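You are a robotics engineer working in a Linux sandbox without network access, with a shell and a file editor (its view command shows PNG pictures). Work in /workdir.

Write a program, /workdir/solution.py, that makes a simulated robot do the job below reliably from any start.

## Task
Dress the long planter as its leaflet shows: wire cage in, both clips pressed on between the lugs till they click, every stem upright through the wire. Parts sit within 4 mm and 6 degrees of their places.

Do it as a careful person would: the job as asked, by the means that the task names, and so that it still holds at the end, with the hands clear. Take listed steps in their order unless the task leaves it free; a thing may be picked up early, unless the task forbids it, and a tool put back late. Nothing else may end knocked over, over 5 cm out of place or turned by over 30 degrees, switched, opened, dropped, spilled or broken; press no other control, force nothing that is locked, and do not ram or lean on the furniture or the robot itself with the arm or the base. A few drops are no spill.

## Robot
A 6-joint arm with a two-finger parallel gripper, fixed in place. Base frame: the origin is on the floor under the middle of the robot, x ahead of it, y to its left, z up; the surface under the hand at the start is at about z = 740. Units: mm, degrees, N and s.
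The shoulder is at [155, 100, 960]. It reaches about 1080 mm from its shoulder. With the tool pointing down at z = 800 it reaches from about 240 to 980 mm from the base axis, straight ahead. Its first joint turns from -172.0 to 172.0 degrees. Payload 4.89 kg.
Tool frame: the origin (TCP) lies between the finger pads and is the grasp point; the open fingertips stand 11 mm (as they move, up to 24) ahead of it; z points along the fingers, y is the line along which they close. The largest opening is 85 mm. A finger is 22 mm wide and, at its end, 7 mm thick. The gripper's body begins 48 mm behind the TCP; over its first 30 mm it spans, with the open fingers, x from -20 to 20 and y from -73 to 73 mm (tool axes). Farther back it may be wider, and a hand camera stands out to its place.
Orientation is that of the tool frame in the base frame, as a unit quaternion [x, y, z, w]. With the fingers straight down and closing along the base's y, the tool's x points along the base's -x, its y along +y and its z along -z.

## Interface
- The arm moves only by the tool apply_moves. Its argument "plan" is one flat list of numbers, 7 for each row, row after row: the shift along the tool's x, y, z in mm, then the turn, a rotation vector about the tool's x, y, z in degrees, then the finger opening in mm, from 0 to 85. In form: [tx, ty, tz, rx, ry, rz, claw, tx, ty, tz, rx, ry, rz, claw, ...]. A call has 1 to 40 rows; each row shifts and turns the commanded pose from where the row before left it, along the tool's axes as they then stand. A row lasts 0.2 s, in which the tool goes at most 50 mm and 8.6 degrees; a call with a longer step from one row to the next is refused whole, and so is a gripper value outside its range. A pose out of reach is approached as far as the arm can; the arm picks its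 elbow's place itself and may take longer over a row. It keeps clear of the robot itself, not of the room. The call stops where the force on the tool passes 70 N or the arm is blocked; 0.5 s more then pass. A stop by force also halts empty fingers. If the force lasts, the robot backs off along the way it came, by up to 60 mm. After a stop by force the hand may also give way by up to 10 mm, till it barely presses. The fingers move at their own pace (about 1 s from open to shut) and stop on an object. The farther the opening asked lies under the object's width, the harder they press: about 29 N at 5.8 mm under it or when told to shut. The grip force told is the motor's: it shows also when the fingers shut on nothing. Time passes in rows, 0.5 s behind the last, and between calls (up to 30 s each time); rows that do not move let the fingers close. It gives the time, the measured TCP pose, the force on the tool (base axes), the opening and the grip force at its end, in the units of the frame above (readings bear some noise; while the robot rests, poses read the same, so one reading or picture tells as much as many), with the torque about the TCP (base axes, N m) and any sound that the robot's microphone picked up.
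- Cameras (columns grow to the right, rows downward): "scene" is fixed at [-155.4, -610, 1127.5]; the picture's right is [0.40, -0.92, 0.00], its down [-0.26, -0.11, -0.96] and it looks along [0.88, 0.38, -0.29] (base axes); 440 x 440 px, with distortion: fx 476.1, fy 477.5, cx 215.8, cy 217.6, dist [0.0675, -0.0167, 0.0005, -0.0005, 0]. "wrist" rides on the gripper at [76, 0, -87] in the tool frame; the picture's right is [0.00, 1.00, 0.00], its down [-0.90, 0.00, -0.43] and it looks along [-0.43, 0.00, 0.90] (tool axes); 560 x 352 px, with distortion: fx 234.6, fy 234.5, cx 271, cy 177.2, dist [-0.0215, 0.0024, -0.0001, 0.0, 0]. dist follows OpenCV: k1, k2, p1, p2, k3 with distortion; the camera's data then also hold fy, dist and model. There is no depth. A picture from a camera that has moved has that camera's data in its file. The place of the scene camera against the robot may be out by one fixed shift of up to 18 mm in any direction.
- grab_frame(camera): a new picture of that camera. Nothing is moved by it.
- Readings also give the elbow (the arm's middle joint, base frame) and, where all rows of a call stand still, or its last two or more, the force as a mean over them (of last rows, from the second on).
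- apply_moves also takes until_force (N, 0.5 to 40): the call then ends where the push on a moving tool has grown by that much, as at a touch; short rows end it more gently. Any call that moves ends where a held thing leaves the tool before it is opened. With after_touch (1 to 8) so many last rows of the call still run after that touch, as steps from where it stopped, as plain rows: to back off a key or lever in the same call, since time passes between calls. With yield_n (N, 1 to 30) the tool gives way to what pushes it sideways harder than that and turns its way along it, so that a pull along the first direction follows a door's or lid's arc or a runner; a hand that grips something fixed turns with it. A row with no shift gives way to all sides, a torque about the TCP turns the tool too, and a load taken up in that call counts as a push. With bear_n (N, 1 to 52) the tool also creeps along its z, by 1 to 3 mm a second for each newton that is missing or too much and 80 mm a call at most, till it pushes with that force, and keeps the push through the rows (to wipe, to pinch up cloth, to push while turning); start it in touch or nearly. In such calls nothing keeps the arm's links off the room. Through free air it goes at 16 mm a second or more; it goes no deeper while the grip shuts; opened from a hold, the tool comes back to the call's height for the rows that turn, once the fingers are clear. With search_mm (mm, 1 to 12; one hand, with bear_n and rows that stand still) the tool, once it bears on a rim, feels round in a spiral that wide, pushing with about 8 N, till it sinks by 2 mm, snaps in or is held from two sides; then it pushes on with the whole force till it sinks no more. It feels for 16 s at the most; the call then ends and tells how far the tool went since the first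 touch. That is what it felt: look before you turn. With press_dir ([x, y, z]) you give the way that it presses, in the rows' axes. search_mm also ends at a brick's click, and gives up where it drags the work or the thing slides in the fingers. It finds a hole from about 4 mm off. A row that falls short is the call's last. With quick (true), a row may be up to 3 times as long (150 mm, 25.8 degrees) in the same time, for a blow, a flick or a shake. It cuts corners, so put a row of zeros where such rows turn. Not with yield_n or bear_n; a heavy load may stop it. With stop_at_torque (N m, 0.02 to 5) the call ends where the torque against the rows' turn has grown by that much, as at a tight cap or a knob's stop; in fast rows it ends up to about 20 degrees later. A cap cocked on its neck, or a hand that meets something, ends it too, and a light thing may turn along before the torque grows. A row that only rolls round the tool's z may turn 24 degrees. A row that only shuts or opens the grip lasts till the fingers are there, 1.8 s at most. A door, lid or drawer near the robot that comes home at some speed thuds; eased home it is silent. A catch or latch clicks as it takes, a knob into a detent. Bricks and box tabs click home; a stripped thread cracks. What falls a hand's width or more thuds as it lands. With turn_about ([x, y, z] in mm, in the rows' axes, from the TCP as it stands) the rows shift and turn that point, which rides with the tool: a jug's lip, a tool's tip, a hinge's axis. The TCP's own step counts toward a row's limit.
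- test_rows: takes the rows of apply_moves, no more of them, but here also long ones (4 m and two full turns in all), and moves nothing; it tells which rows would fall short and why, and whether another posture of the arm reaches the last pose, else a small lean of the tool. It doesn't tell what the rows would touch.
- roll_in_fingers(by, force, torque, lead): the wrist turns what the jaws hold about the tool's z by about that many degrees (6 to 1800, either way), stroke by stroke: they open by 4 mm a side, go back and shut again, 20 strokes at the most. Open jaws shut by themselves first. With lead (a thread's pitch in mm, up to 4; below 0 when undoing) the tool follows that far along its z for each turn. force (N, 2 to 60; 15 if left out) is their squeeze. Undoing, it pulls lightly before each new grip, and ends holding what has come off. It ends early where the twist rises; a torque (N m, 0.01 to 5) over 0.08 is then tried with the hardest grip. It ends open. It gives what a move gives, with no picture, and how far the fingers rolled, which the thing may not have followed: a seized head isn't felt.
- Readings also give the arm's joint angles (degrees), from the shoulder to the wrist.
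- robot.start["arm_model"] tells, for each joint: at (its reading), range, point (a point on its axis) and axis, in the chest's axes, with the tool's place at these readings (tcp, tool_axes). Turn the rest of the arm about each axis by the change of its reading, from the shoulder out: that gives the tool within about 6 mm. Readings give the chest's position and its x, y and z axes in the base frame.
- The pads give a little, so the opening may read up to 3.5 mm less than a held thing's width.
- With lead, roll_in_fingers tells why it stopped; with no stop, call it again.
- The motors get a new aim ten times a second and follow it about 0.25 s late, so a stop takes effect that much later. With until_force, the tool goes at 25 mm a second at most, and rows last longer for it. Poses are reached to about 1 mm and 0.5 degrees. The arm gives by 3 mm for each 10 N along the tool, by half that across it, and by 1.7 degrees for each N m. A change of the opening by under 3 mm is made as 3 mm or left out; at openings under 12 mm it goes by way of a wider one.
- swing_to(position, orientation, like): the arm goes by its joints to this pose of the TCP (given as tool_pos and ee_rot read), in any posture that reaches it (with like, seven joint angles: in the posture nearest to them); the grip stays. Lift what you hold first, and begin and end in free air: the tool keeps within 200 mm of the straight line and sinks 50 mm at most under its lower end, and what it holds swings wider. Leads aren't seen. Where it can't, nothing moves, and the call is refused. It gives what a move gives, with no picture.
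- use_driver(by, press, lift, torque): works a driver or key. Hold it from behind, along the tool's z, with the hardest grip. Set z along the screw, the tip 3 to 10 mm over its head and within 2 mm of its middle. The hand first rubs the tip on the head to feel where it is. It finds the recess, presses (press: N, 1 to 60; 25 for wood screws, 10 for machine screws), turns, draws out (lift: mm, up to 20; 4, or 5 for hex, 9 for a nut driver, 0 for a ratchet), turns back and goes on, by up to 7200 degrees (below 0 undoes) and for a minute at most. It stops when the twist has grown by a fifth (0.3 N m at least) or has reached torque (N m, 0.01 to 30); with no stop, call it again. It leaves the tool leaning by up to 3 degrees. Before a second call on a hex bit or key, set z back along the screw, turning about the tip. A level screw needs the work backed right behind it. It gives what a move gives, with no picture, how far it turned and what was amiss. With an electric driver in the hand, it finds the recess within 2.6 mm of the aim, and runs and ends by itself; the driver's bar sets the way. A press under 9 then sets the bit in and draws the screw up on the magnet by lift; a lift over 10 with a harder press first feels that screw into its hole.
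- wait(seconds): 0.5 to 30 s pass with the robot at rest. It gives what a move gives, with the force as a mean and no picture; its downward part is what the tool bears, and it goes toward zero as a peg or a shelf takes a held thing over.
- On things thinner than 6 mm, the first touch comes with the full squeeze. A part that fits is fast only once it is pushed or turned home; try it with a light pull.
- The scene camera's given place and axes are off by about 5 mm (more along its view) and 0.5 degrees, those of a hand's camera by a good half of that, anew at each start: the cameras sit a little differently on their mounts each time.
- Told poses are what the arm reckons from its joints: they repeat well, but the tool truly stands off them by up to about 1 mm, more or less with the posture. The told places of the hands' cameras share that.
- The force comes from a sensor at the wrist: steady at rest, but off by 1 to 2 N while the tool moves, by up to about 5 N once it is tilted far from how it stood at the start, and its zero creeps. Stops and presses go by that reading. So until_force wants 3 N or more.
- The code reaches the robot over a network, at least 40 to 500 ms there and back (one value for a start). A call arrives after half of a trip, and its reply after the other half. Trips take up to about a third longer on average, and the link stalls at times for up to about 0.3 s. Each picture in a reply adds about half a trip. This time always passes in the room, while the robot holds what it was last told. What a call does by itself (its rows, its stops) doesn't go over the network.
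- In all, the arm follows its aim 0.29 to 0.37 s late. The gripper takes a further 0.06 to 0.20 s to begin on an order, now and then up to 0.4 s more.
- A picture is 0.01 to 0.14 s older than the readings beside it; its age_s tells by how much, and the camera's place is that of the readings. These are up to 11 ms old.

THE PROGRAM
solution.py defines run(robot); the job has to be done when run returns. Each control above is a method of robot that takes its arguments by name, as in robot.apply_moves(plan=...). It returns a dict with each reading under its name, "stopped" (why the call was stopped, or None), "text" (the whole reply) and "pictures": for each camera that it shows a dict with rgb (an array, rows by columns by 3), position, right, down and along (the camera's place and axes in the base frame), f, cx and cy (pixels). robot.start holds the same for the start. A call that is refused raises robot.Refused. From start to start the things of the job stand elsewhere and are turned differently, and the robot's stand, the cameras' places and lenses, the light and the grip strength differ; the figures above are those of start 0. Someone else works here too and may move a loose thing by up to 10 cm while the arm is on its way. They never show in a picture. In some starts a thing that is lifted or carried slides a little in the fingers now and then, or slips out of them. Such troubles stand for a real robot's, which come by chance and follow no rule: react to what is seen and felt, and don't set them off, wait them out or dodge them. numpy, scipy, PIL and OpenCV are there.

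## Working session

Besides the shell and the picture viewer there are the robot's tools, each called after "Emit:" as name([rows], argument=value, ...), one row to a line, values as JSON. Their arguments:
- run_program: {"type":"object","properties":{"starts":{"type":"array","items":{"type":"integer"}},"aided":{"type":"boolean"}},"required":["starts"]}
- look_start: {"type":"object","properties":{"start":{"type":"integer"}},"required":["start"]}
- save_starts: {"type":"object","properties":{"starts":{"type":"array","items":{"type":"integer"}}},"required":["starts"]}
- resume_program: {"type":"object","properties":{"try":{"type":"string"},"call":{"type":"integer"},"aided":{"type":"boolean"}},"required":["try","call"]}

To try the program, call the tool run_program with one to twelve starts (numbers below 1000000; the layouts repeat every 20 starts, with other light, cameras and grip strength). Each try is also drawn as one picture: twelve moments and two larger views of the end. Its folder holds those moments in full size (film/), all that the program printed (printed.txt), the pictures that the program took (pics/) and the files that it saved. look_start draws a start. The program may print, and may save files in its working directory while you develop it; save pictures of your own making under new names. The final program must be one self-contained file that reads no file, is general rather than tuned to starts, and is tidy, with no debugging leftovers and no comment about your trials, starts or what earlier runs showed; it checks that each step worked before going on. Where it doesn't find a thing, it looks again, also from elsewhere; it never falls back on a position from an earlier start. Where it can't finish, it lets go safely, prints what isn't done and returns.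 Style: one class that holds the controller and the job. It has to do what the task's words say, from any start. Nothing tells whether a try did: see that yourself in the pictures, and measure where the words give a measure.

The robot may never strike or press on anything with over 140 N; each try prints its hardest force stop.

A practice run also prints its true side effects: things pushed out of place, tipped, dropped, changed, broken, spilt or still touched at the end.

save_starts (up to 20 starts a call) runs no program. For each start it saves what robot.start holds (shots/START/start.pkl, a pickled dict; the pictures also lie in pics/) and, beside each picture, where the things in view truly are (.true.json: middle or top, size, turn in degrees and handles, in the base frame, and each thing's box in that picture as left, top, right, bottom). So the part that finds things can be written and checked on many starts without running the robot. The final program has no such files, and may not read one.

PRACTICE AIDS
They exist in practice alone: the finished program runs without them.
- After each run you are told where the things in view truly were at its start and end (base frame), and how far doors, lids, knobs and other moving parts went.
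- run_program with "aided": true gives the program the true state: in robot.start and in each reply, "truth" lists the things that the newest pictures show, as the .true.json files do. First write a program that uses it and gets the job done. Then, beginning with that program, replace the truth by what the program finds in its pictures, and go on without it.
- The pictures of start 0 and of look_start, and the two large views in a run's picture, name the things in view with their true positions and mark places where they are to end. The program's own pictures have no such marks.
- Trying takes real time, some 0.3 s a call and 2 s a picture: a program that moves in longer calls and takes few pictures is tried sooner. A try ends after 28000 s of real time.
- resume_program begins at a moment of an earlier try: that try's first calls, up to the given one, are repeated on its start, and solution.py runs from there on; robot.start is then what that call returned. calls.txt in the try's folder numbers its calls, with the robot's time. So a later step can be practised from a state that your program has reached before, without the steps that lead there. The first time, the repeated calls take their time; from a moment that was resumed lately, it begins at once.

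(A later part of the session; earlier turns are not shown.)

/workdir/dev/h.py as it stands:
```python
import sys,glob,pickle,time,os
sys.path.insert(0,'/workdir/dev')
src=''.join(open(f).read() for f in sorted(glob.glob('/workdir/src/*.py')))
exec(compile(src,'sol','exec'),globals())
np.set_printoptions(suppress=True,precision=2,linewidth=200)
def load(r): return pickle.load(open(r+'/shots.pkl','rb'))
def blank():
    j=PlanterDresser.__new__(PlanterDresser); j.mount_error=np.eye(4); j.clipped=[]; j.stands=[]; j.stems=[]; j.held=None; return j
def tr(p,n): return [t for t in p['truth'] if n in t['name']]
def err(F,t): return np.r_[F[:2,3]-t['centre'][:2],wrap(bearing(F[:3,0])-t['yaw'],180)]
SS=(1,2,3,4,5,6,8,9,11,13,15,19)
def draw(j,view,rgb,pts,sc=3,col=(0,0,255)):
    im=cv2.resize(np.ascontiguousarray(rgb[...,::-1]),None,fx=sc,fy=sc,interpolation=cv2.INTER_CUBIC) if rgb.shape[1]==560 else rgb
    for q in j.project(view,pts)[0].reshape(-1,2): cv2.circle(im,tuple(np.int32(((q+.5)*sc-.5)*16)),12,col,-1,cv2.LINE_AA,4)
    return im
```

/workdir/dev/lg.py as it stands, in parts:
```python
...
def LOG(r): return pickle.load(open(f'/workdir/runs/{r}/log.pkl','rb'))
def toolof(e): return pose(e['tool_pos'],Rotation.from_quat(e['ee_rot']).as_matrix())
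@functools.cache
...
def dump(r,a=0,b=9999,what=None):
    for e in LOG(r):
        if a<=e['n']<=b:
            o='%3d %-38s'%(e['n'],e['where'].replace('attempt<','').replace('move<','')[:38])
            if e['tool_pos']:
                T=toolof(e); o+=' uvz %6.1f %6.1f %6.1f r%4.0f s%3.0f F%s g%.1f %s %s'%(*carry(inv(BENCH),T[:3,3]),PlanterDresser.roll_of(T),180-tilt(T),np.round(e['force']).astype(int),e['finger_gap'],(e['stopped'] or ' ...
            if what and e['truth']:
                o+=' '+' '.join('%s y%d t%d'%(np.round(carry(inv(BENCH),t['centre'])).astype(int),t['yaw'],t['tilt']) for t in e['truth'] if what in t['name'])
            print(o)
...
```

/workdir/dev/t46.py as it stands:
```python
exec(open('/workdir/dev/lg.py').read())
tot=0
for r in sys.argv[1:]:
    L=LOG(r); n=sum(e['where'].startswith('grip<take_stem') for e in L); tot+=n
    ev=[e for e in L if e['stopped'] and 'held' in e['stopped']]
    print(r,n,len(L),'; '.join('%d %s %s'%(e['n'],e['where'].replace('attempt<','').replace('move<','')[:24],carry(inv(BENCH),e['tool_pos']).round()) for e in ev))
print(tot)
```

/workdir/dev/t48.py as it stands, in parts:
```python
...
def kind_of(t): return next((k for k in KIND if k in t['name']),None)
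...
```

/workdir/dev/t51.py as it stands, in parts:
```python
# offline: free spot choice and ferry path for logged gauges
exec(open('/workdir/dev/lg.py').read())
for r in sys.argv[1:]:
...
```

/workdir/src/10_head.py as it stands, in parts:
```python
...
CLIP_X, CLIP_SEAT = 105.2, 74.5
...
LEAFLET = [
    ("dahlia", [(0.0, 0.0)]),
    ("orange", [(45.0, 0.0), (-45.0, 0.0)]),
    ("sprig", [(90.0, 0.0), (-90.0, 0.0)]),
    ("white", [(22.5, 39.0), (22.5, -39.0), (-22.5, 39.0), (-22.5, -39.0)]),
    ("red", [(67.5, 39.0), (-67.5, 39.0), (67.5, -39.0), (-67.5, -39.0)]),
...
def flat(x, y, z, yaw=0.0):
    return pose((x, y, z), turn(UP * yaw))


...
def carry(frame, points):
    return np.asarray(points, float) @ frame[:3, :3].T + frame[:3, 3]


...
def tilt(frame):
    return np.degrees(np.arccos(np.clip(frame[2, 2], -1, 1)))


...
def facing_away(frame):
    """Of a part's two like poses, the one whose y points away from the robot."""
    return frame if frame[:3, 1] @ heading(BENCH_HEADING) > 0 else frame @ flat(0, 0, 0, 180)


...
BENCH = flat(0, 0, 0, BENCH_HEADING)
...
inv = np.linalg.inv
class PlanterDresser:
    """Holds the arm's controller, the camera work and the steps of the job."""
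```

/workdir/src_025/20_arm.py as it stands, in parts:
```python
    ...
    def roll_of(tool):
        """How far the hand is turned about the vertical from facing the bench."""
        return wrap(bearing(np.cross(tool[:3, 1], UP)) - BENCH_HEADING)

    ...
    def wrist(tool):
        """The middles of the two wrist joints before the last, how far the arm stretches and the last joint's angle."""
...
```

Emit:
run_program(starts=[52,53,54,55,56,57,58,59,60,61,62,63], aided=true)

```text
start 52: the program ran to its end; ended at 1328 s after 465 calls; force stops 0; side effects: none; picture: runs/026_start52/film.png
truly, at the start (base frame, mm): long planter middle [633.0, -330.0, 783.0], turned -143.0 degrees; wire cage middle [505.0, -204.0, 790.0], turned -137.0 degrees; tall pink dahlia middle [728.0, -49.0, 845.0], turned -133.0 degrees; tall orange ranunculus middle [775.0, -93.0, 833.0], turned -133.0 degrees; tall orange ranunculus middle [422.0, -500.0, 833.0], turned -135.0 degrees; tall green sprig middle [825.0, -140.0, 845.0], turned -133.0 degrees; tall green sprig middle [470.0, -549.0, 845.0], turned -135.0 degrees; short white ranunculus middle [798.0, -196.0, 819.0], turned -133.0 degrees; short white ranunculus middle [527.0, -519.0, 819.0], turned -135.0 degrees; short white ranunculus middle [756.0, -156.0, 819.0], turned -133.0 degrees; short white ranunculus middle [486.0, -478.0, 819.0], turned -135.0 degrees; short red rose middle [713.0, -116.0, 813.0], turned -133.0 degrees; short red rose middle [445.0, -436.0, 813.0], turned -135.0 degrees; short red rose middle [671.0, -76.0, 813.0], turned -133.0 degrees; short red rose middle [404.0, -395.0, 813.0], turned -135.0 degrees; rim clip middle [625.0, -23.0, 756.0], turned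 -41.0 degrees
truly, at the end (base frame, mm): long planter middle [633.0, -330.0, 783.0], turned -143.0 degrees; wire cage middle [634.0, -330.0, 796.0], turned -143.0 degrees; tall pink dahlia middle [629.0, -324.0, 845.0], turned -132.0 degrees; tall orange ranunculus middle [666.0, -299.0, 833.0], turned 118.0 degrees; tall orange ranunculus middle [596.0, -353.0, 833.0], turned -56.0 degrees; tall green sprig middle [704.0, -272.0, 845.0], turned -143.0 degrees; tall green sprig middle [560.0, -378.0, 845.0], turned -70.0 degrees; short white ranunculus middle [642.0, -378.0, 819.0], turned 80.0 degrees; short white ranunculus middle [678.0, -351.0, 819.0], turned 83.0 degrees; short white ranunculus middle [589.0, -309.0, 819.0], turned -8.0 degrees; short white ranunculus middle [626.0, -281.0, 819.0], turned -57.0 degrees; short red rose middle [713.0, -324.0, 813.0], turned -143.0 degrees; short red rose middle [553.0, -335.0, 813.0], turned -135.0 degrees; short red rose middle [605.0, -405.0, 813.0], turned -53.0 degrees; short red rose middle [662.0, -255.0, 813.0], turned -154.0 degrees; rim clip middle [549.0, -393.0, 831.0], turned -144.0 degrees
The planter is dressed. 465 calls 1328.4 cpu 174 real 1560

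start 53: the program ran to its end; ended at 1391 s after 477 calls; force stops 0; side effects: none; picture: runs/026_start53/film.png
truly, at the start (base frame, mm): long planter middle [612.0, -322.0, 783.0], turned -134.0 degrees; wire cage middle [505.0, -199.0, 790.0], turned -138.0 degrees; tall pink dahlia middle [752.0, -101.0, 845.0], turned -140.0 degrees; tall orange ranunculus middle [793.0, -150.0, 833.0], turned -140.0 degrees; tall orange ranunculus middle [411.0, -470.0, 833.0], turned -136.0 degrees; tall green sprig middle [836.0, -202.0, 845.0], turned -140.0 degrees; tall green sprig middle [458.0, -518.0, 845.0], turned -136.0 degrees; short white ranunculus middle [803.0, -255.0, 819.0], turned -140.0 degrees; short white ranunculus middle [515.0, -489.0, 819.0], turned -136.0 degrees; short white ranunculus middle [766.0, -210.0, 819.0], turned -140.0 degrees; short white ranunculus middle [475.0, -448.0, 819.0], turned -136.0 degrees; short red rose middle [729.0, -165.0, 813.0], turned -140.0 degrees; short red rose middle [434.0, -406.0, 813.0], turned -136.0 degrees; short red rose middle [691.0, -121.0, 813.0], turned -140.0 degrees; short red rose middle [393.0, -364.0, 813.0], turned -136.0 degrees; rim clip middle [659.0, -44.0, 756.0], turned -40.0 degrees
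truly, at the end (base frame, mm): long planter middle [612.0, -322.0, 783.0], turned -134.0 degrees; wire cage middle [613.0, -320.0, 796.0], turned -134.0 degrees; tall pink dahlia middle [609.0, -315.0, 845.0], turned -129.0 degrees; tall orange ranunculus middle [578.0, -349.0, 833.0], turned 7.0 degrees; tall orange ranunculus middle [640.0, -284.0, 833.0], turned 164.0 degrees; tall green sprig middle [546.0, -380.0, 845.0], turned -36.0 degrees; tall green sprig middle [672.0, -253.0, 846.0], turned -142.0 degrees; short white ranunculus middle [628.0, -367.0, 819.0], turned -114.0 degrees; short white ranunculus middle [660.0, -334.0, 819.0], turned -141.0 degrees; short white ranunculus middle [566.0, -306.0, 819.0], turned -4.0 degrees; short white ranunculus middle [597.0, -274.0, 819.0], turned -20.0 degrees; short red rose middle [690.0, -302.0, 813.0], turned 116.0 degrees; short red rose middle [628.0, -241.0, 813.0], turned -156.0 degrees; short red rose middle [597.0, -399.0, 813.0], turned -50.0 degrees; short red rose middle [538.0, -338.0, 813.0], turned -131.0 degrees; rim clip middle [539.0, -397.0, 831.0], turned -134.0 degrees
The planter is dressed. 477 calls 1391.2 cpu 170 real 1620

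start 54: the program ran to its end; ended at 1855 s after 667 calls; force stops 0; side effects: none; picture: runs/026_start54/film.png
truly, at the start (base frame, mm): long planter middle [648.0, -320.0, 783.0], turned -142.0 degrees; wire cage middle [512.0, -204.0, 790.0], turned -134.0 degrees; tall pink dahlia middle [747.0, -71.0, 845.0], turned -138.0 degrees; tall orange ranunculus middle [790.0, -119.0, 833.0], turned -138.0 degrees; tall orange ranunculus middle [456.0, -497.0, 833.0], turned -140.0 degrees; tall green sprig middle [836.0, -170.0, 845.0], turned -138.0 degrees; tall green sprig middle [500.0, -548.0, 845.0], turned -140.0 degrees; short white ranunculus middle [804.0, -223.0, 819.0], turned -138.0 degrees; short white ranunculus middle [558.0, -523.0, 819.0], turned -140.0 degrees; short white ranunculus middle [765.0, -180.0, 819.0], turned -138.0 degrees; short white ranunculus middle [521.0, -479.0, 819.0], turned -140.0 degrees; short red rose middle [727.0, -137.0, 813.0], turned -138.0 degrees; short red rose middle [483.0, -435.0, 813.0], turned -140.0 degrees; short red rose middle [688.0, -94.0, 813.0], turned -138.0 degrees; short red rose middle [445.0, -390.0, 813.0], turned -140.0 degrees; rim clip middle [630.0, -30.0, 756.0], turned -33.0 degrees
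truly, at the end (base frame, mm): long planter middle [648.0, -319.0, 783.0], turned -141.0 degrees; wire cage middle [648.0, -319.0, 796.0], turned -142.0 degrees; tall pink dahlia middle [645.0, -314.0, 845.0], turned -136.0 degrees; tall orange ranunculus middle [681.0, -286.0, 833.0], turned 106.0 degrees; tall orange ranunculus middle [610.0, -343.0, 833.0], turned -3.0 degrees; tall green sprig middle [715.0, -260.0, 846.0], turned 177.0 degrees; tall green sprig middle [574.0, -373.0, 845.0], turned -139.0 degrees; short white ranunculus middle [657.0, -367.0, 819.0], turned 76.0 degrees; short white ranunculus middle [690.0, -331.0, 818.0], turned 75.0 degrees; short white ranunculus middle [604.0, -299.0, 819.0], turned -31.0 degrees; short white ranunculus middle [639.0, -271.0, 819.0], turned -58.0 degrees; short red rose middle [728.0, -311.0, 813.0], turned -138.0 degrees; short red rose middle [568.0, -327.0, 813.0], turned -135.0 degrees; short red rose middle [620.0, -396.0, 813.0], turned -62.0 degrees; short red rose middle [674.0, -243.0, 813.0], turned -161.0 degrees; rim clip middle [566.0, -384.0, 831.0], turned -142.0 degrees
The planter is dressed. 667 calls 1855.2 cpu 251 real 2050

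start 55: the program ran to its end; ended at 1553 s after 537 calls; force stops 0; side effects: none; picture: runs/026_start55/film.png
truly, at the start (base frame, mm): long planter middle [624.0, -302.0, 783.0], turned -130.0 degrees; wire cage middle [518.0, -194.0, 790.0], turned -138.0 degrees; tall pink dahlia middle [734.0, -69.0, 845.0], turned -129.0 degrees; tall orange ranunculus middle [784.0, -109.0, 833.0], turned -129.0 degrees; tall orange ranunculus middle [429.0, -489.0, 833.0], turned -130.0 degrees; tall green sprig middle [837.0, -152.0, 845.0], turned -129.0 degrees; tall green sprig middle [481.0, -533.0, 845.0], turned -130.0 degrees; short white ranunculus middle [814.0, -210.0, 819.0], turned -129.0 degrees; short white ranunculus middle [535.0, -499.0, 819.0], turned -130.0 degrees; short white ranunculus middle [769.0, -173.0, 819.0], turned -129.0 degrees; short white ranunculus middle [490.0, -461.0, 819.0], turned -130.0 degrees; short red rose middle [724.0, -136.0, 813.0], turned -129.0 degrees; short red rose middle [446.0, -424.0, 813.0], turned -130.0 degrees; short red rose middle [679.0, -100.0, 813.0], turned -129.0 degrees; short red rose middle [401.0, -387.0, 813.0], turned -130.0 degrees; rim clip middle [655.0, -17.0, 756.0], turned -52.0 degrees
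truly, at the end (base frame, mm): long planter middle [625.0, -301.0, 783.0], turned -130.0 degrees; wire cage middle [626.0, -301.0, 796.0], turned -130.0 degrees; tall pink dahlia middle [622.0, -296.0, 845.0], turned -127.0 degrees; tall orange ranunculus middle [594.0, -332.0, 833.0], turned 9.0 degrees; tall orange ranunculus middle [660.0, -269.0, 833.0], turned 99.0 degrees; tall green sprig middle [565.0, -365.0, 845.0], turned -88.0 degrees; tall green sprig middle [690.0, -238.0, 845.0], turned -128.0 degrees; short white ranunculus middle [645.0, -346.0, 819.0], turned 15.0 degrees; short white ranunculus middle [582.0, -288.0, 819.0], turned 11.0 degrees; short white ranunculus middle [607.0, -255.0, 819.0], turned -72.0 degrees; short white ranunculus middle [673.0, -312.0, 819.0], turned -124.0 degrees; short red rose middle [702.0, -277.0, 813.0], turned 137.0 degrees; short red rose middle [635.0, -223.0, 813.0], turned -136.0 degrees; short red rose middle [615.0, -381.0, 813.0], turned -15.0 degrees; short red rose middle [549.0, -326.0, 813.0], turned -101.0 degrees; rim clip middle [557.0, -381.0, 831.0], turned -130.0 degrees
The planter is dressed. 537 calls 1552.6 cpu 179 real 1809

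start 56: the program ran to its end; ended at 1391 s after 484 calls; force stops 0; side effects: none; picture: runs/026_start56/film.png
truly, at the start (base frame, mm): long planter middle [634.0, -310.0, 783.0], turned -130.0 degrees; wire cage middle [504.0, -195.0, 790.0], turned -131.0 degrees; tall pink dahlia middle [780.0, -78.0, 845.0], turned -136.0 degrees; tall orange ranunculus middle [824.0, -124.0, 833.0], turned -136.0 degrees; tall orange ranunculus middle [468.0, -529.0, 833.0], turned -134.0 degrees; tall green sprig middle [871.0, -173.0, 845.0], turned -136.0 degrees; tall green sprig middle [517.0, -576.0, 845.0], turned -134.0 degrees; short white ranunculus middle [842.0, -228.0, 819.0], turned -136.0 degrees; short white ranunculus middle [573.0, -545.0, 819.0], turned -134.0 degrees; short white ranunculus middle [802.0, -186.0, 819.0], turned -136.0 degrees; short white ranunculus middle [531.0, -505.0, 819.0], turned -134.0 degrees; short red rose middle [761.0, -144.0, 813.0], turned -136.0 degrees; short red rose middle [489.0, -465.0, 813.0], turned -134.0 degrees; short red rose middle [721.0, -102.0, 813.0], turned -136.0 degrees; short red rose middle [447.0, -425.0, 813.0], turned -134.0 degrees; rim clip middle [638.0, -1.0, 756.0], turned -44.0 degrees
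truly, at the end (base frame, mm): long planter middle [634.0, -310.0, 783.0], turned -130.0 degrees; wire cage middle [634.0, -309.0, 796.0], turned -130.0 degrees; tall pink dahlia middle [628.0, -304.0, 845.0], turned -129.0 degrees; tall orange ranunculus middle [600.0, -346.0, 833.0], turned 0.0 degrees; tall orange ranunculus middle [658.0, -271.0, 833.0], turned -173.0 degrees; tall green sprig middle [572.0, -374.0, 846.0], turned -63.0 degrees; tall green sprig middle [688.0, -238.0, 845.0], turned -138.0 degrees; short white ranunculus middle [653.0, -354.0, 819.0], turned 5.0 degrees; short white ranunculus middle [681.0, -320.0, 819.0], turned -165.0 degrees; short white ranunculus middle [586.0, -298.0, 819.0], turned -3.0 degrees; short white ranunculus middle [615.0, -264.0, 819.0], turned -69.0 degrees; short red rose middle [710.0, -285.0, 813.0], turned 127.0 degrees; short red rose middle [648.0, -228.0, 813.0], turned -143.0 degrees; short red rose middle [624.0, -385.0, 813.0], turned -18.0 degrees; short red rose middle [557.0, -332.0, 813.0], turned -127.0 degrees; rim clip middle [566.0, -391.0, 831.0], turned -130.0 degrees
The planter is dressed. 484 calls 1390.5 cpu 164 real 1578

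start 57: the program ran to its end; ended at 1841 s after 647 calls; force stops 0; side effects: none; picture: runs/026_start57/film.png
truly, at the start (base frame, mm): long planter middle [656.0, -317.0, 783.0], turned -134.0 degrees; wire cage middle [497.0, -195.0, 790.0], turned -135.0 degrees; tall pink dahlia middle [724.0, -42.0, 845.0], turned -138.0 degrees; tall orange ranunculus middle [767.0, -89.0, 833.0], turned -138.0 degrees; tall orange ranunculus middle [423.0, -481.0, 833.0], turned -129.0 degrees; tall green sprig middle [813.0, -140.0, 845.0], turned -138.0 degrees; tall green sprig middle [476.0, -524.0, 845.0], turned -129.0 degrees; short white ranunculus middle [782.0, -193.0, 819.0], turned -138.0 degrees; short white ranunculus middle [529.0, -489.0, 819.0], turned -129.0 degrees; short white ranunculus middle [743.0, -151.0, 819.0], turned -138.0 degrees; short white ranunculus middle [484.0, -452.0, 819.0], turned -129.0 degrees; short red rose middle [704.0, -107.0, 813.0], turned -138.0 degrees; short red rose middle [439.0, -415.0, 813.0], turned -129.0 degrees; short red rose middle [665.0, -64.0, 813.0], turned -138.0 degrees; short red rose middle [394.0, -379.0, 813.0], turned -129.0 degrees; rim clip middle [629.0, -7.0, 756.0], turned -44.0 degrees
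truly, at the end (base frame, mm): long planter middle [656.0, -317.0, 783.0], turned -134.0 degrees; wire cage middle [657.0, -316.0, 796.0], turned -134.0 degrees; tall pink dahlia middle [654.0, -311.0, 845.0], turned 59.0 degrees; tall orange ranunculus middle [622.0, -345.0, 833.0], turned -8.0 degrees; tall orange ranunculus middle [694.0, -282.0, 833.0], turned 124.0 degrees; tall green sprig middle [591.0, -374.0, 845.0], turned 10.0 degrees; tall green sprig middle [720.0, -248.0, 846.0], turned -140.0 degrees; short white ranunculus middle [610.0, -302.0, 819.0], turned -1.0 degrees; short white ranunculus middle [674.0, -358.0, 818.0], turned 110.0 degrees; short white ranunculus middle [704.0, -330.0, 819.0], turned -151.0 degrees; short white ranunculus middle [646.0, -268.0, 819.0], turned -28.0 degrees; short red rose middle [735.0, -298.0, 813.0], turned 132.0 degrees; short red rose middle [585.0, -338.0, 813.0], turned -28.0 degrees; short red rose middle [641.0, -395.0, 813.0], turned -55.0 degrees; short red rose middle [676.0, -245.0, 813.0], turned -66.0 degrees; rim clip middle [583.0, -393.0, 831.0], turned -134.0 degrees
The planter is dressed. 647 calls 1841.4 cpu 268 real 2036

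start 58: the program ran to its end; ended at 1359 s after 482 calls; force stops 0; side effects: none; picture: runs/026_start58/film.png
truly, at the start (base frame, mm): long planter middle [628.0, -301.0, 783.0], turned -140.0 degrees; wire cage middle [517.0, -204.0, 790.0], turned -136.0 degrees; tall pink dahlia middle [733.0, -53.0, 845.0], turned -136.0 degrees; tall orange ranunculus middle [778.0, -99.0, 833.0], turned -136.0 degrees; tall orange ranunculus middle [471.0, -511.0, 833.0], turned -121.0 degrees; tall green sprig middle [826.0, -147.0, 845.0], turned -136.0 degrees; tall green sprig middle [528.0, -547.0, 845.0], turned -122.0 degrees; short white ranunculus middle [797.0, -202.0, 819.0], turned -136.0 degrees; short white ranunculus middle [576.0, -504.0, 819.0], turned -121.0 degrees; short white ranunculus middle [756.0, -161.0, 819.0], turned -135.0 degrees; short white ranunculus middle [527.0, -474.0, 819.0], turned -121.0 degrees; short red rose middle [716.0, -119.0, 813.0], turned -136.0 degrees; short red rose middle [477.0, -444.0, 813.0], turned -121.0 degrees; short red rose middle [675.0, -78.0, 813.0], turned -136.0 degrees; short red rose middle [428.0, -413.0, 813.0], turned -121.0 degrees; rim clip middle [638.0, -36.0, 756.0], turned -46.0 degrees
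truly, at the end (base frame, mm): long planter middle [628.0, -301.0, 783.0], turned -140.0 degrees; wire cage middle [628.0, -299.0, 796.0], turned -140.0 degrees; tall pink dahlia middle [625.0, -294.0, 845.0], turned -128.0 degrees; tall orange ranunculus middle [659.0, -267.0, 833.0], turned 109.0 degrees; tall orange ranunculus middle [591.0, -325.0, 833.0], turned -41.0 degrees; tall green sprig middle [696.0, -249.0, 845.0], turned -132.0 degrees; tall green sprig middle [557.0, -354.0, 845.0], turned -134.0 degrees; short white ranunculus middle [640.0, -347.0, 819.0], turned 74.0 degrees; short white ranunculus middle [674.0, -318.0, 819.0], turned 86.0 degrees; short white ranunculus middle [583.0, -281.0, 819.0], turned -10.0 degrees; short white ranunculus middle [618.0, -252.0, 819.0], turned -64.0 degrees; short red rose middle [605.0, -376.0, 813.0], turned -12.0 degrees; short red rose middle [549.0, -310.0, 813.0], turned -124.0 degrees; short red rose middle [708.0, -289.0, 813.0], turned 119.0 degrees; short red rose middle [652.0, -223.0, 813.0], turned -134.0 degrees; rim clip middle [548.0, -369.0, 831.0], turned -139.0 degrees
The planter is dressed. 482 calls 1358.6 cpu 179 real 1621

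start 59: the program ran to its end; ended at 1658 s after 577 calls; force stops 0; side effects: none; picture: runs/026_start59/film.png
truly, at the start (base frame, mm): long planter middle [618.0, -306.0, 783.0], turned -131.0 degrees; wire cage middle [500.0, -194.0, 790.0], turned -135.0 degrees; tall pink dahlia middle [760.0, -104.0, 845.0], turned -136.0 degrees; tall orange ranunculus middle [804.0, -151.0, 833.0], turned -136.0 degrees; tall orange ranunculus middle [401.0, -467.0, 833.0], turned -132.0 degrees; tall green sprig middle [852.0, -200.0, 845.0], turned -136.0 degrees; tall green sprig middle [451.0, -512.0, 845.0], turned -132.0 degrees; short white ranunculus middle [822.0, -254.0, 819.0], turned -136.0 degrees; short white ranunculus middle [506.0, -479.0, 819.0], turned -132.0 degrees; short white ranunculus middle [782.0, -213.0, 819.0], turned -136.0 degrees; short white ranunculus middle [462.0, -441.0, 819.0], turned -131.0 degrees; short red rose middle [742.0, -170.0, 813.0], turned -136.0 degrees; short red rose middle [419.0, -402.0, 813.0], turned -132.0 degrees; short red rose middle [701.0, -129.0, 813.0], turned -136.0 degrees; short red rose middle [375.0, -364.0, 813.0], turned -132.0 degrees; rim clip middle [685.0, -56.0, 756.0], turned -61.0 degrees
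truly, at the end (base frame, mm): long planter middle [618.0, -306.0, 783.0], turned -131.0 degrees; wire cage middle [617.0, -306.0, 796.0], turned -131.0 degrees; tall pink dahlia middle [612.0, -301.0, 845.0], turned -130.0 degrees; tall orange ranunculus middle [584.0, -336.0, 833.0], turned -4.0 degrees; tall orange ranunculus middle [643.0, -269.0, 833.0], turned 97.0 degrees; tall green sprig middle [555.0, -370.0, 846.0], turned -102.0 degrees; tall green sprig middle [674.0, -234.0, 845.0], turned -91.0 degrees; short white ranunculus middle [636.0, -351.0, 819.0], turned -2.0 degrees; short white ranunculus middle [665.0, -318.0, 819.0], turned -133.0 degrees; short white ranunculus middle [570.0, -294.0, 819.0], turned 4.0 degrees; short white ranunculus middle [600.0, -260.0, 819.0], turned -20.0 degrees; short red rose middle [691.0, -285.0, 813.0], turned 125.0 degrees; short red rose middle [540.0, -328.0, 813.0], turned -48.0 degrees; short red rose middle [606.0, -383.0, 813.0], turned -14.0 degrees; short red rose middle [628.0, -231.0, 813.0], turned -129.0 degrees; rim clip middle [549.0, -385.0, 831.0], turned -132.0 degrees
The planter is dressed. 577 calls 1658.2 cpu 224 real 1917

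start 60: the program ran to its end; ended at 1346 s after 464 calls; force stops 0; side effects: none; picture: runs/026_start60/film.png
truly, at the start (base frame, mm): long planter middle [653.0, -328.0, 783.0], turned -149.0 degrees; wire cage middle [509.0, -209.0, 790.0], turned -135.0 degrees; tall pink dahlia middle [722.0, -40.0, 845.0], turned -136.0 degrees; tall orange ranunculus middle [767.0, -86.0, 833.0], turned -136.0 degrees; tall orange ranunculus middle [429.0, -480.0, 833.0], turned -137.0 degrees; tall green sprig middle [814.0, -135.0, 845.0], turned -136.0 degrees; tall green sprig middle [475.0, -530.0, 845.0], turned -137.0 degrees; short white ranunculus middle [785.0, -189.0, 819.0], turned -136.0 degrees; short white ranunculus middle [533.0, -502.0, 819.0], turned -137.0 degrees; short white ranunculus middle [744.0, -148.0, 819.0], turned -136.0 degrees; short white ranunculus middle [493.0, -460.0, 819.0], turned -137.0 degrees; short red rose middle [704.0, -106.0, 813.0], turned -136.0 degrees; short red rose middle [453.0, -417.0, 813.0], turned -137.0 degrees; short red rose middle [663.0, -64.0, 813.0], turned -136.0 degrees; short red rose middle [413.0, -375.0, 813.0], turned -137.0 degrees; rim clip middle [626.0, -17.0, 756.0], turned -42.0 degrees
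truly, at the end (base frame, mm): long planter middle [653.0, -328.0, 783.0], turned -149.0 degrees; wire cage middle [653.0, -328.0, 796.0], turned -149.0 degrees; tall pink dahlia middle [650.0, -323.0, 845.0], turned -135.0 degrees; tall orange ranunculus middle [688.0, -301.0, 833.0], turned 124.0 degrees; tall orange ranunculus middle [612.0, -347.0, 833.0], turned -73.0 degrees; tall green sprig middle [726.0, -278.0, 845.0], turned 151.0 degrees; tall green sprig middle [574.0, -371.0, 846.0], turned -135.0 degrees; short white ranunculus middle [694.0, -354.0, 819.0], turned 74.0 degrees; short white ranunculus middle [656.0, -377.0, 819.0], turned 73.0 degrees; short white ranunculus middle [650.0, -279.0, 819.0], turned -83.0 degrees; short white ranunculus middle [610.0, -304.0, 819.0], turned 6.0 degrees; short red rose middle [617.0, -400.0, 813.0], turned -62.0 degrees; short red rose middle [572.0, -326.0, 813.0], turned -133.0 degrees; short red rose middle [733.0, -331.0, 813.0], turned 116.0 degrees; short red rose middle [688.0, -256.0, 813.0], turned -160.0 degrees; rim clip middle [563.0, -382.0, 831.0], turned -149.0 degrees
The planter is dressed. 464 calls 1345.5 cpu 172 real 1571

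start 61: the program ran to its end; ended at 1349 s after 461 calls; force stops 0; side effects: none; picture: runs/026_start61/film.png
truly, at the start (base frame, mm): long planter middle [635.0, -335.0, 783.0], turned -127.0 degrees; wire cage middle [516.0, -211.0, 790.0], turned -126.0 degrees; tall pink dahlia middle [726.0, -76.0, 845.0], turned -138.0 degrees; tall orange ranunculus middle [769.0, -124.0, 833.0], turned -138.0 degrees; tall orange ranunculus middle [439.0, -499.0, 833.0], turned -140.0 degrees; tall green sprig middle [815.0, -174.0, 845.0], turned -138.0 degrees; tall green sprig middle [482.0, -551.0, 845.0], turned -140.0 degrees; short white ranunculus middle [783.0, -228.0, 819.0], turned -138.0 degrees; short white ranunculus middle [541.0, -526.0, 819.0], turned -140.0 degrees; short white ranunculus middle [745.0, -185.0, 819.0], turned -138.0 degrees; short white ranunculus middle [504.0, -482.0, 819.0], turned -140.0 degrees; short red rose middle [706.0, -141.0, 813.0], turned -138.0 degrees; short red rose middle [467.0, -437.0, 813.0], turned -140.0 degrees; short red rose middle [667.0, -98.0, 813.0], turned -138.0 degrees; short red rose middle [429.0, -393.0, 813.0], turned -140.0 degrees; rim clip middle [646.0, -34.0, 756.0], turned -32.0 degrees
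truly, at the end (base frame, mm): long planter middle [635.0, -335.0, 783.0], turned -127.0 degrees; wire cage middle [636.0, -334.0, 796.0], turned -127.0 degrees; tall pink dahlia middle [631.0, -331.0, 845.0], turned -131.0 degrees; tall orange ranunculus middle [605.0, -368.0, 833.0], turned 0.0 degrees; tall orange ranunculus middle [659.0, -295.0, 833.0], turned 114.0 degrees; tall green sprig middle [576.0, -401.0, 845.0], turned 26.0 degrees; tall green sprig middle [687.0, -259.0, 846.0], turned -93.0 degrees; short white ranunculus middle [588.0, -326.0, 819.0], turned 6.0 degrees; short white ranunculus middle [657.0, -379.0, 819.0], turned -153.0 degrees; short white ranunculus middle [684.0, -343.0, 819.0], turned -158.0 degrees; short white ranunculus middle [615.0, -290.0, 819.0], turned -23.0 degrees; short red rose middle [711.0, -306.0, 813.0], turned 129.0 degrees; short red rose middle [642.0, -254.0, 813.0], turned -142.0 degrees; short red rose middle [631.0, -414.0, 813.0], turned -37.0 degrees; short red rose middle [561.0, -362.0, 813.0], turned -119.0 degrees; rim clip middle [572.0, -419.0, 831.0], turned -127.0 degrees
The planter is dressed. 461 calls 1349.4 cpu 167 real 1637

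start 62: the program ran to its end; ended at 1479 s after 497 calls; force stops 0; side effects: none; picture: runs/026_start62/film.png
truly, at the start (base frame, mm): long planter middle [652.0, -310.0, 783.0], turned -135.0 degrees; wire cage middle [522.0, -217.0, 790.0], turned -145.0 degrees; tall pink dahlia middle [781.0, -99.0, 845.0], turned -136.0 degrees; tall orange ranunculus middle [826.0, -144.0, 833.0], turned -136.0 degrees; tall orange ranunculus middle [503.0, -539.0, 833.0], turned -122.0 degrees; tall green sprig middle [874.0, -193.0, 845.0], turned -136.0 degrees; tall green sprig middle [560.0, -576.0, 845.0], turned -122.0 degrees; short white ranunculus middle [845.0, -248.0, 819.0], turned -136.0 degrees; short white ranunculus middle [608.0, -534.0, 819.0], turned -122.0 degrees; short white ranunculus middle [804.0, -207.0, 819.0], turned -135.0 degrees; short white ranunculus middle [559.0, -503.0, 819.0], turned -122.0 degrees; short red rose middle [763.0, -165.0, 813.0], turned -136.0 degrees; short red rose middle [510.0, -472.0, 813.0], turned -122.0 degrees; short red rose middle [723.0, -124.0, 813.0], turned -135.0 degrees; short red rose middle [461.0, -441.0, 813.0], turned -122.0 degrees; rim clip middle [638.0, -18.0, 756.0], turned -43.0 degrees
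truly, at the end (base frame, mm): long planter middle [652.0, -310.0, 783.0], turned -135.0 degrees; wire cage middle [651.0, -309.0, 796.0], turned -135.0 degrees; tall pink dahlia middle [645.0, -311.0, 845.0], turned -134.0 degrees; tall orange ranunculus middle [616.0, -338.0, 833.0], turned -40.0 degrees; tall orange ranunculus middle [679.0, -272.0, 833.0], turned -165.0 degrees; tall green sprig middle [586.0, -370.0, 846.0], turned -104.0 degrees; tall green sprig middle [714.0, -241.0, 845.0], turned 150.0 degrees; short white ranunculus middle [605.0, -294.0, 819.0], turned -65.0 degrees; short white ranunculus middle [697.0, -324.0, 819.0], turned -168.0 degrees; short white ranunculus middle [665.0, -356.0, 819.0], turned -173.0 degrees; short white ranunculus middle [636.0, -262.0, 819.0], turned -20.0 degrees; short red rose middle [730.0, -291.0, 813.0], turned 123.0 degrees; short red rose middle [668.0, -230.0, 813.0], turned -140.0 degrees; short red rose middle [634.0, -388.0, 813.0], turned -22.0 degrees; short red rose middle [573.0, -327.0, 813.0], turned -113.0 degrees; rim clip middle [578.0, -384.0, 831.0], turned -135.0 degrees
The planter is dressed. 497 calls 1479.0 cpu 168 real 1718

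start 63: the program ran to its end; ended at 1347 s after 470 calls; force stops 0; side effects: none; picture: runs/026_start63/film.png
truly, at the start (base frame, mm): long planter middle [642.0, -338.0, 783.0], turned -123.0 degrees; wire cage middle [515.0, -207.0, 790.0], turned -136.0 degrees; tall pink dahlia middle [722.0, -47.0, 845.0], turned -130.0 degrees; tall orange ranunculus middle [771.0, -88.0, 833.0], turned -130.0 degrees; tall orange ranunculus middle [422.0, -490.0, 833.0], turned -131.0 degrees; tall green sprig middle [823.0, -132.0, 845.0], turned -130.0 degrees; tall green sprig middle [474.0, -534.0, 845.0], turned -131.0 degrees; short white ranunculus middle [799.0, -190.0, 819.0], turned -130.0 degrees; short white ranunculus middle [528.0, -500.0, 819.0], turned -131.0 degrees; short white ranunculus middle [755.0, -152.0, 819.0], turned -130.0 degrees; short white ranunculus middle [484.0, -462.0, 819.0], turned -131.0 degrees; short red rose middle [710.0, -115.0, 813.0], turned -130.0 degrees; short red rose middle [440.0, -424.0, 813.0], turned -131.0 degrees; short red rose middle [666.0, -77.0, 813.0], turned -130.0 degrees; short red rose middle [396.0, -386.0, 813.0], turned -131.0 degrees; rim clip middle [634.0, -25.0, 756.0], turned -48.0 degrees
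truly, at the end (base frame, mm): long planter middle [642.0, -338.0, 783.0], turned -123.0 degrees; wire cage middle [644.0, -338.0, 796.0], turned -122.0 degrees; tall pink dahlia middle [639.0, -334.0, 845.0], turned -130.0 degrees; tall orange ranunculus middle [615.0, -373.0, 833.0], turned -6.0 degrees; tall orange ranunculus middle [662.0, -296.0, 833.0], turned 179.0 degrees; tall green sprig middle [590.0, -409.0, 845.0], turned 5.0 degrees; tall green sprig middle [688.0, -258.0, 845.0], turned -89.0 degrees; short white ranunculus middle [668.0, -380.0, 819.0], turned -146.0 degrees; short white ranunculus middle [692.0, -342.0, 819.0], turned -114.0 degrees; short white ranunculus middle [595.0, -333.0, 819.0], turned -3.0 degrees; short white ranunculus middle [619.0, -295.0, 819.0], turned -77.0 degrees; short red rose middle [716.0, -304.0, 813.0], turned 149.0 degrees; short red rose middle [643.0, -257.0, 813.0], turned -129.0 degrees; short red rose middle [644.0, -418.0, 813.0], turned -20.0 degrees; short red rose middle [571.0, -371.0, 813.0], turned -107.0 degrees; rim clip middle [585.0, -426.0, 831.0], turned -123.0 degrees
The planter is dressed. 470 calls 1347.0 cpu 164 real 1554
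```

```bash
cd /workdir; cat > dev/t52.py <<'E'
# final true state against the leaflet (aided runs)
exec(open('/workdir/dev/t48.py').read().split("if __name__")[0])
for r in sys.argv[1:]:
    L=LOG(r); last={}
    tt=[e['truth'] for e in L if e['truth']]
    T=max(tt[-6:],key=len)
    P=next(t for t in T if 'planter' in t['name']); F=facing_away(flat(*P['centre'][:2],740,P['yaw']))
    o=[]
    for t in T:
        c=carry(inv(F),t['centre']); k=kind_of(t)
        if k:
            cell=min((c_ for kk,cs in LEAFLET if kk==k for c_ in cs),key=lambda x:np.linalg.norm(c[:2]-x))
            o.append('%s%.0f/%d'%(k[0],np.linalg.norm(c[:2]-cell),t['tilt']))
        elif 'cage' in t['name']: o.append('CAGE%.1f'%np.linalg.norm(c[:2]))
        elif 'clip' in t['name']: o.append('CLIP%.1f,%.1f,%d'%(abs(c[0])-CLIP_X,c[1],t['centre'][2]))
    print(r[-2:],' '.join(o))
E
python3 dev/t52.py $(ls runs | grep '^026'); python3 dev/t46.py $(ls runs | grep '^026') | grep '\['; for s in 54 55 57 59 62; do echo "== $s"; grep -v 'True$' runs/026_start$s/out.txt | grep -v '^find\|^cage\|^planter\|pressed' | sed 's/\[0\.[0-9 .]*\] //g; s/line 0\.0[0-9] \[[^]]*\] t[0-9]* //g' | cut -c1-330; done
```

```text
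52 CAGE1.0 d7/4 o5/2 o4/3 s4/4 s6/3 w5/3 w5/4 w4/2 w5/3 r4/4 r5/4 r4/3 r4/3 CLIP-0.2,-0.2,831
53 CAGE2.2 d8/3 o6/3 o7/2 s8/5 s5/3 w4/3 w4/3 w6/4 w5/3 r3/2 r6/2 r4/3 r6/4 CLIP-0.5,-0.4,831
54 CAGE0.0 d6/3 o5/2 o5/5 s4/3 s5/5 w4/1 w4/6 w4/3 w4/3 r5/3 r5/4 r4/2 r4/3 CLIP-0.6,-1.1,831
55 CAGE1.0 d6/3 o4/3 o7/5 s5/4 s9/4 w5/1 w5/4 w5/3 w5/4 r5/3 r4/3 r5/3 r3/4 CLIP-0.2,-0.7,831
56 CAGE1.0 d8/4 o5/5 o7/3 s6/4 s5/4 w4/4 w3/5 w6/4 w5/4 r3/4 r5/5 r4/1 r6/3 CLIP0.6,-0.0,831
57 CAGE1.4 d6/3 o5/2 o7/6 s8/3 s5/3 w5/3 w6/6 w5/4 w6/3 r5/4 r4/6 r4/4 r4/4 CLIP0.2,0.3,831
58 CAGE2.0 d8/3 o6/2 o6/3 s6/4 s5/4 w4/5 w4/3 w5/2 w5/2 r4/3 r5/3 r4/4 r5/4 CLIP-0.2,0.7,831
59 CAGE1.0 d8/4 o6/3 o5/2 s6/3 s5/4 w4/5 w4/3 w5/2 w5/3 r4/4 r5/2 r3/3 r5/4 CLIP-0.3,-0.2,831
60 CAGE0.0 d6/2 o5/2 o5/3 s6/4 s4/2 w4/4 w5/4 w5/3 w4/2 r4/2 r5/5 r5/5 r5/4 CLIP-0.2,-0.1,831
61 CAGE1.4 d6/2 o4/3 o5/3 s8/3 s5/4 w4/3 w5/4 w5/3 w4/4 r4/3 r4/3 r6/2 r4/2 CLIP-0.2,0.2,831
62 CAGE1.4 d7/4 o6/3 o8/3 s4/2 s6/4 w6/3 w3/3 w3/2 w6/5 r3/4 r6/3 r3/2 r5/4 CLIP-0.5,0.0,831
63 CAGE2.0 d5/1 o4/3 o6/3 s5/3 s5/4 w6/5 w5/3 w3/3 w4/4 r5/4 r4/3 r6/3 r3/2 CLIP-0.4,0.1,831
026_start54 15 667 76 ferry<set_clip<<lambda>< [495.  17. 805.]
026_start55 17 537 186 take_stem<fetch<plant<pe [637. -44. 971.]
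026_start57 18 647 95 ferry<gauge_stem<set_ste [474. 289. 929.]; 450 ferry<gauge_stem<set_ste [473.  87. 894.]
026_start58 13 482 58 ferry<set_clip<<lambda>< [470. 246. 805.]
== 54
stems sdwwrroorwwsr
the second clip: the arm was stopped: stopped in row 4: the held thing left the tool; the commanded pose is now the measured one
(0,0) 8.8 (0,1.2) 8.6 (0,-1.2) 8.8 (1.2,0) 8.8 (-1.2,0) 8.8 (1.2,1.2) 8.7 (1.2,-1.2) 14.7 (-1.2,1.2) 8.8 (-1.2,-1.2) 8.7 (0,2.4) 10.4 (0,-2.4) 15.1 (2.4,0) 13.9 (-2.4,0) 12.1 (1.2,2.4) 14.1 (1.2,-2.4) 15.4 (-1.2,2.4) 8.8 (-1.2,-2.4) 13.5 (2.4,1.2) 15.3 (2.4,-1.2) 16.0 (-2.4,1.2) 8.8 (-2.4,-1.2) 14.1 the second clip: the clip doe
r (55, 98.5) room 20 gauge 1.8 [-1.2  0.2] -0.2 room 4 150/4 [-1.   0.3  4.4] => r 4 [-4.3  2.7] 6.2 -11 False
=> s 4 [ 1.2 -4.9] 1.3 -141 False
=> w 4 [2.5 2.3] 6.0 -129 False
The planter is dressed.
== 55
stems drsrwwosrroww
d (45, 130) room 23 gauge 1.3 [2.8 0.8] -0.8 room 19 0/0 => d 4 [-2.2  2.3] 6.1 -73 False
o (45, 126) room 21 gauge 1.8 [ 1.8 -0.5] -0.2 room 11 0/4 [ 0.  -0.2 -0.2] => o 4 [-1.8  2.2] 6.1 -41 False
o (45, 126) room 10 the orange stem at -45, 0: the arm was stopped: stopped in row 8: the held thing left the tool; the commanded pose is now the measured one
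r (65, 100) room 38 gauge 1.4 [1.8 2. ] -0.3 room 5 0/0 => r 4 0.3 158 False
The planter is dressed.
== 57
stems sdwrowrsrowrw
d (45, 130) room 21 the dahlia stem at 0, 0: the arm was stopped: stopped in row 25: the held thing left the tool; the commanded pose is now the measured one
line 0.35 [526. 336. 756.] t82 line 0.12 [743. 319. 804.] t25 stray 0.36 0.88 [481. 431. 743.] [ 42. -90.  11.]
s (45, 124) room 21 gauge 1.6 [3.  0.2] -0.5 room 9 0/0 [-0.  -0.8  2.3] => s 4 [ 3.8 -1. ] 6.6 166 False
r (65, 100) room 32 the red stem at 67.5, -39: the arm fell short of a pose
r (55, 98.5) room 84 the red stem at -67.5, -39: the arm was stopped: stopped in row 15: the held thing left the tool; the commanded pose is now the measured one
line 0.29 [468. 138. 747.] t82 stray 0.36 0.97 [488. 100. 742.] [-47.  87.  13.]
r (55, 98.5) room 8 gauge 1.4 [ 1.2 -0.5] 2.0 room 5 270/8 [ 0.6 -0.2  0.1] => r 4 [ 2.3 -1.5] 5.4 115 False
=> w 4 [-1.9 -3.9] 6.6 51 False
The planter is dressed.
== 59
stems drwwrsorsowwr
r (55, 98.5) room 32 the red stem at 67.5, -39: the arm fell short of a pose
stems doosswwwwrrr
line 0.28 [462. -21. 769.] t62 stray 0.43 0.97 [422. -44. 742.] [78. 41. 48.]
r (60, 70) room 19 the red stem at -67.5, -39: the fallen stem has to be laid down first
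stray 0.38 0.93 [474. 284. 743.] [  9. -99.  12.]
r (55, 98.5) room 8 gauge 1.9 [-1.2  1. ] 1.4 room 7 240/8 [ 0.5 -0.3  1.1] => r 4 [ 4.3 -4.3] 7.4 114 False
The planter is dressed.
== 62
stems drswwrorsroww
d (45, 130) room 20 gauge 1.8 [ 0.5 -1.8] -0.3 room 19 0/0 [ 0.3 -1.1  0.2] => d 4 [ 2.4 -2.7] 5.3 170 False
w (45, 103) room 21 gauge 1.8 [-1.5  0. ] -0.2 room 5 270/8 [ 1.3 -0.5  0.2] => w 4 [ 3.5 -2.9] 5.7 177 False
The planter is dressed.
```

```bash
cd /workdir; cat > dev/t53.py <<'E'
exec(open('/workdir/dev/lg.py').read())
for r in sys.argv[1:]:
    L=LOG(r)
    for i,e in enumerate(L[:-1]):
        if e['tool_pos'] and 'take_stem' in e['where'] and not e['stopped'] and 'take_stem' not in L[i+1]['where'] and 'gauge' not in L[i+1]['where'] and 'lower' not in L[i+1]['where'] and 'grip' not in L[i-1]['where']:
            for x in L[i-2:i+3]:
                if x['tool_pos']:
                    T=toolof(x); w=PlanterDresser.wrist(T)
                    print(r[-2:],x['n'],x['where'].replace('attempt<','')[:24],'t%.1f'%x['time_s'],carry(inv(BENCH),T[:3,3]).round(),'r%d s%d'%(PlanterDresser.roll_of(T),180-tilt(T)),'stretch %d j %d'%w[1:],carry(inv(BENCH),w[0]).round().tolist(),x['stopped'])
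E
python3 dev/t53.py 026_start57 026_start59; grep -n -B1 -A1 'short' runs/026_start59/calls.txt | head -20 | cut -c1-300
```

```text
57 405 move<travel<take_stem<fe t1178.2 [486.  37. 934.] r-22 s62 stretch 172 j -4 [[209.0, 0.0, 958.0], [242.0, 130.0, 958.0]] None
57 406 feel<take_stem<fetch<pla t1182.0 [494.  23. 868.] r-14 s62 stretch 171 j 4 [[183.0, -27.0, 892.0], [243.0, 93.0, 892.0]] None
57 407 move<travel<measure_stem t1186.4 [533.  89. 991.] r-44 s32 stretch 366 j -40 [[352.0, 45.0, 1156.0], [351.0, 179.0, 1156.0]] None
59 363 move<travel<take_stem<fe t1076.2 [461. -20. 946.] r19 s53 stretch 176 j 69 [[115.0, -77.0, 1068.0], [230.0, -7.0, 1068.0]] None
59 364 feel<take_stem<fetch<pla t1080.4 [481. -14. 871.] r23 s53 stretch 173 j 70 [[141.0, -96.0, 994.0], [250.0, -19.0, 994.0]] None
59 365 feel<take_stem<fetch<pla t1088.7 [499.  -8. 858.] r30 s53 stretch 208 j 77 [[169.0, -120.0, 990.0], [275.0, -37.0, 990.0]] None
59 366 move<travel<measure_stem t1092.6 [510. -61. 989.] r45 s32 stretch 382 j 91 [[253.0, -175.0, 1195.0], [349.0, -82.0, 1195.0]] None
```

```bash
cd /workdir; cat > dev/t54.py <<'E'
exec(open('/workdir/dev/lg.py').read())
from collections import Counter
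C=Counter()
for r in sys.argv[1:]:
    L=LOG(r)
    for i,e in enumerate(L[:-1]):
        if e['tool_pos']:
            T=toolof(e); w=PlanterDresser.wrist(T)
            if w[1]<240: C[(int(w[1]//10*10),[x for x in e['where'].split('<') if x not in('attempt','move','feel','travel','grip')][0])]+=1
for k in sorted(C): print(k,C[k],end='; ')
E
python3 dev/t54.py $(ls runs | grep '^02[456]'); echo; sed -n '404,408p' runs/026_start57/calls.txt | cut -c1-200; python3 dev/lg.py d 026_start59 362 367 red | cut -c1-260
```

```text
(150, 'take_stem') 2; (160, 'take_stem') 3; (170, 'ferry') 2; (170, 'take_stem') 37; (180, 'ferry') 7; (180, 'gauge_stem') 46; (180, 'let_go') 6; (180, 'take_stem') 3; (190, 'ferry') 31; (190, 'gauge_stem') 286; (190, 'let_go') 9; (190, 'pick_up') 2; (190, 'take_stem') 11; (200, 'ferry') 44; (200, 'gauge_stem') 364; (200, 'let_go') 9; (200, 'pick_up') 16; (200, 'take_stem') 13; (210, 'ferry') 40; (210, 'gauge_stem') 164; (210, 'let_go') 6; (210, 'pick_up') 3; (210, 'take_stem') 29; (220, 'ferry') 14; (220, 'gauge_stem') 71; (220, 'let_go') 8; (220, 'pick_up') 21; (220, 'take_stem') 18; (230, 'ferry') 12; (230, 'gauge_stem') 28; (230, 'let_go') 12; (230, 'lower_stem') 5; (230, 'measure_stem') 1; (230, 'measure_stray') 2; (230, 'pick_up') 24; (230, 'take_stem') 10; 
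404 1174.5 s grab_frame
405 1178.2 s apply_moves
406 1182.0 s apply_moves
407 1186.4 s apply_moves
408 1186.4 s grab_frame
362 snap<measure_stem<next_stem<plant<pers [692 288 813] y125 t3 [581  12 813] y-132 t3 [699 158 813] y-14 t3 [523   8 813] y-132 t3
363 travel<take_stem<fetch<plant<persist<d uvz  460.9  -19.7  946.2 r  19 s 53 F[1 1 1] g15.0   [692 288 813] y125 t3 [581  12 813] y-132 t3 [699 158 813] y-14 t3 [523   8 813] y-132 t3
364 feel<take_stem<fetch<plant<persist<dre uvz  481.2  -14.4  871.4 r  23 s 53 F[0 1 2] g15.0   [692 288 813] y125 t3 [581  12 813] y-132 t3 [699 158 813] y-14 t3 [523   8 813] y-132 t3
365 feel<take_stem<fetch<plant<persist<dre uvz  499.4   -8.3  858.5 r  31 s 54 F[0 2 1] g15.0   [692 288 813] y125 t3 [581  12 813] y-132 t3 [699 158 813] y-14 t3 [523   8 813] y-132 t3
366 travel<measure_stem<next_stem<plant<pe uvz  509.6  -61.4  989.3 r  45 s 32 F[0 2 0] g15.0   [692 288 813] y125 t3 [581  11 813] y-132 t3 [699 158 813] y-14 t3 [474 -17 774] y-103 t61
367 snap<measure_stem<next_stem<plant<pers [692 288 813] y125 t3 [581  11 813] y-132 t3 [699 158 813] y-14 t3 [474 -17 774] y-103 t61
```

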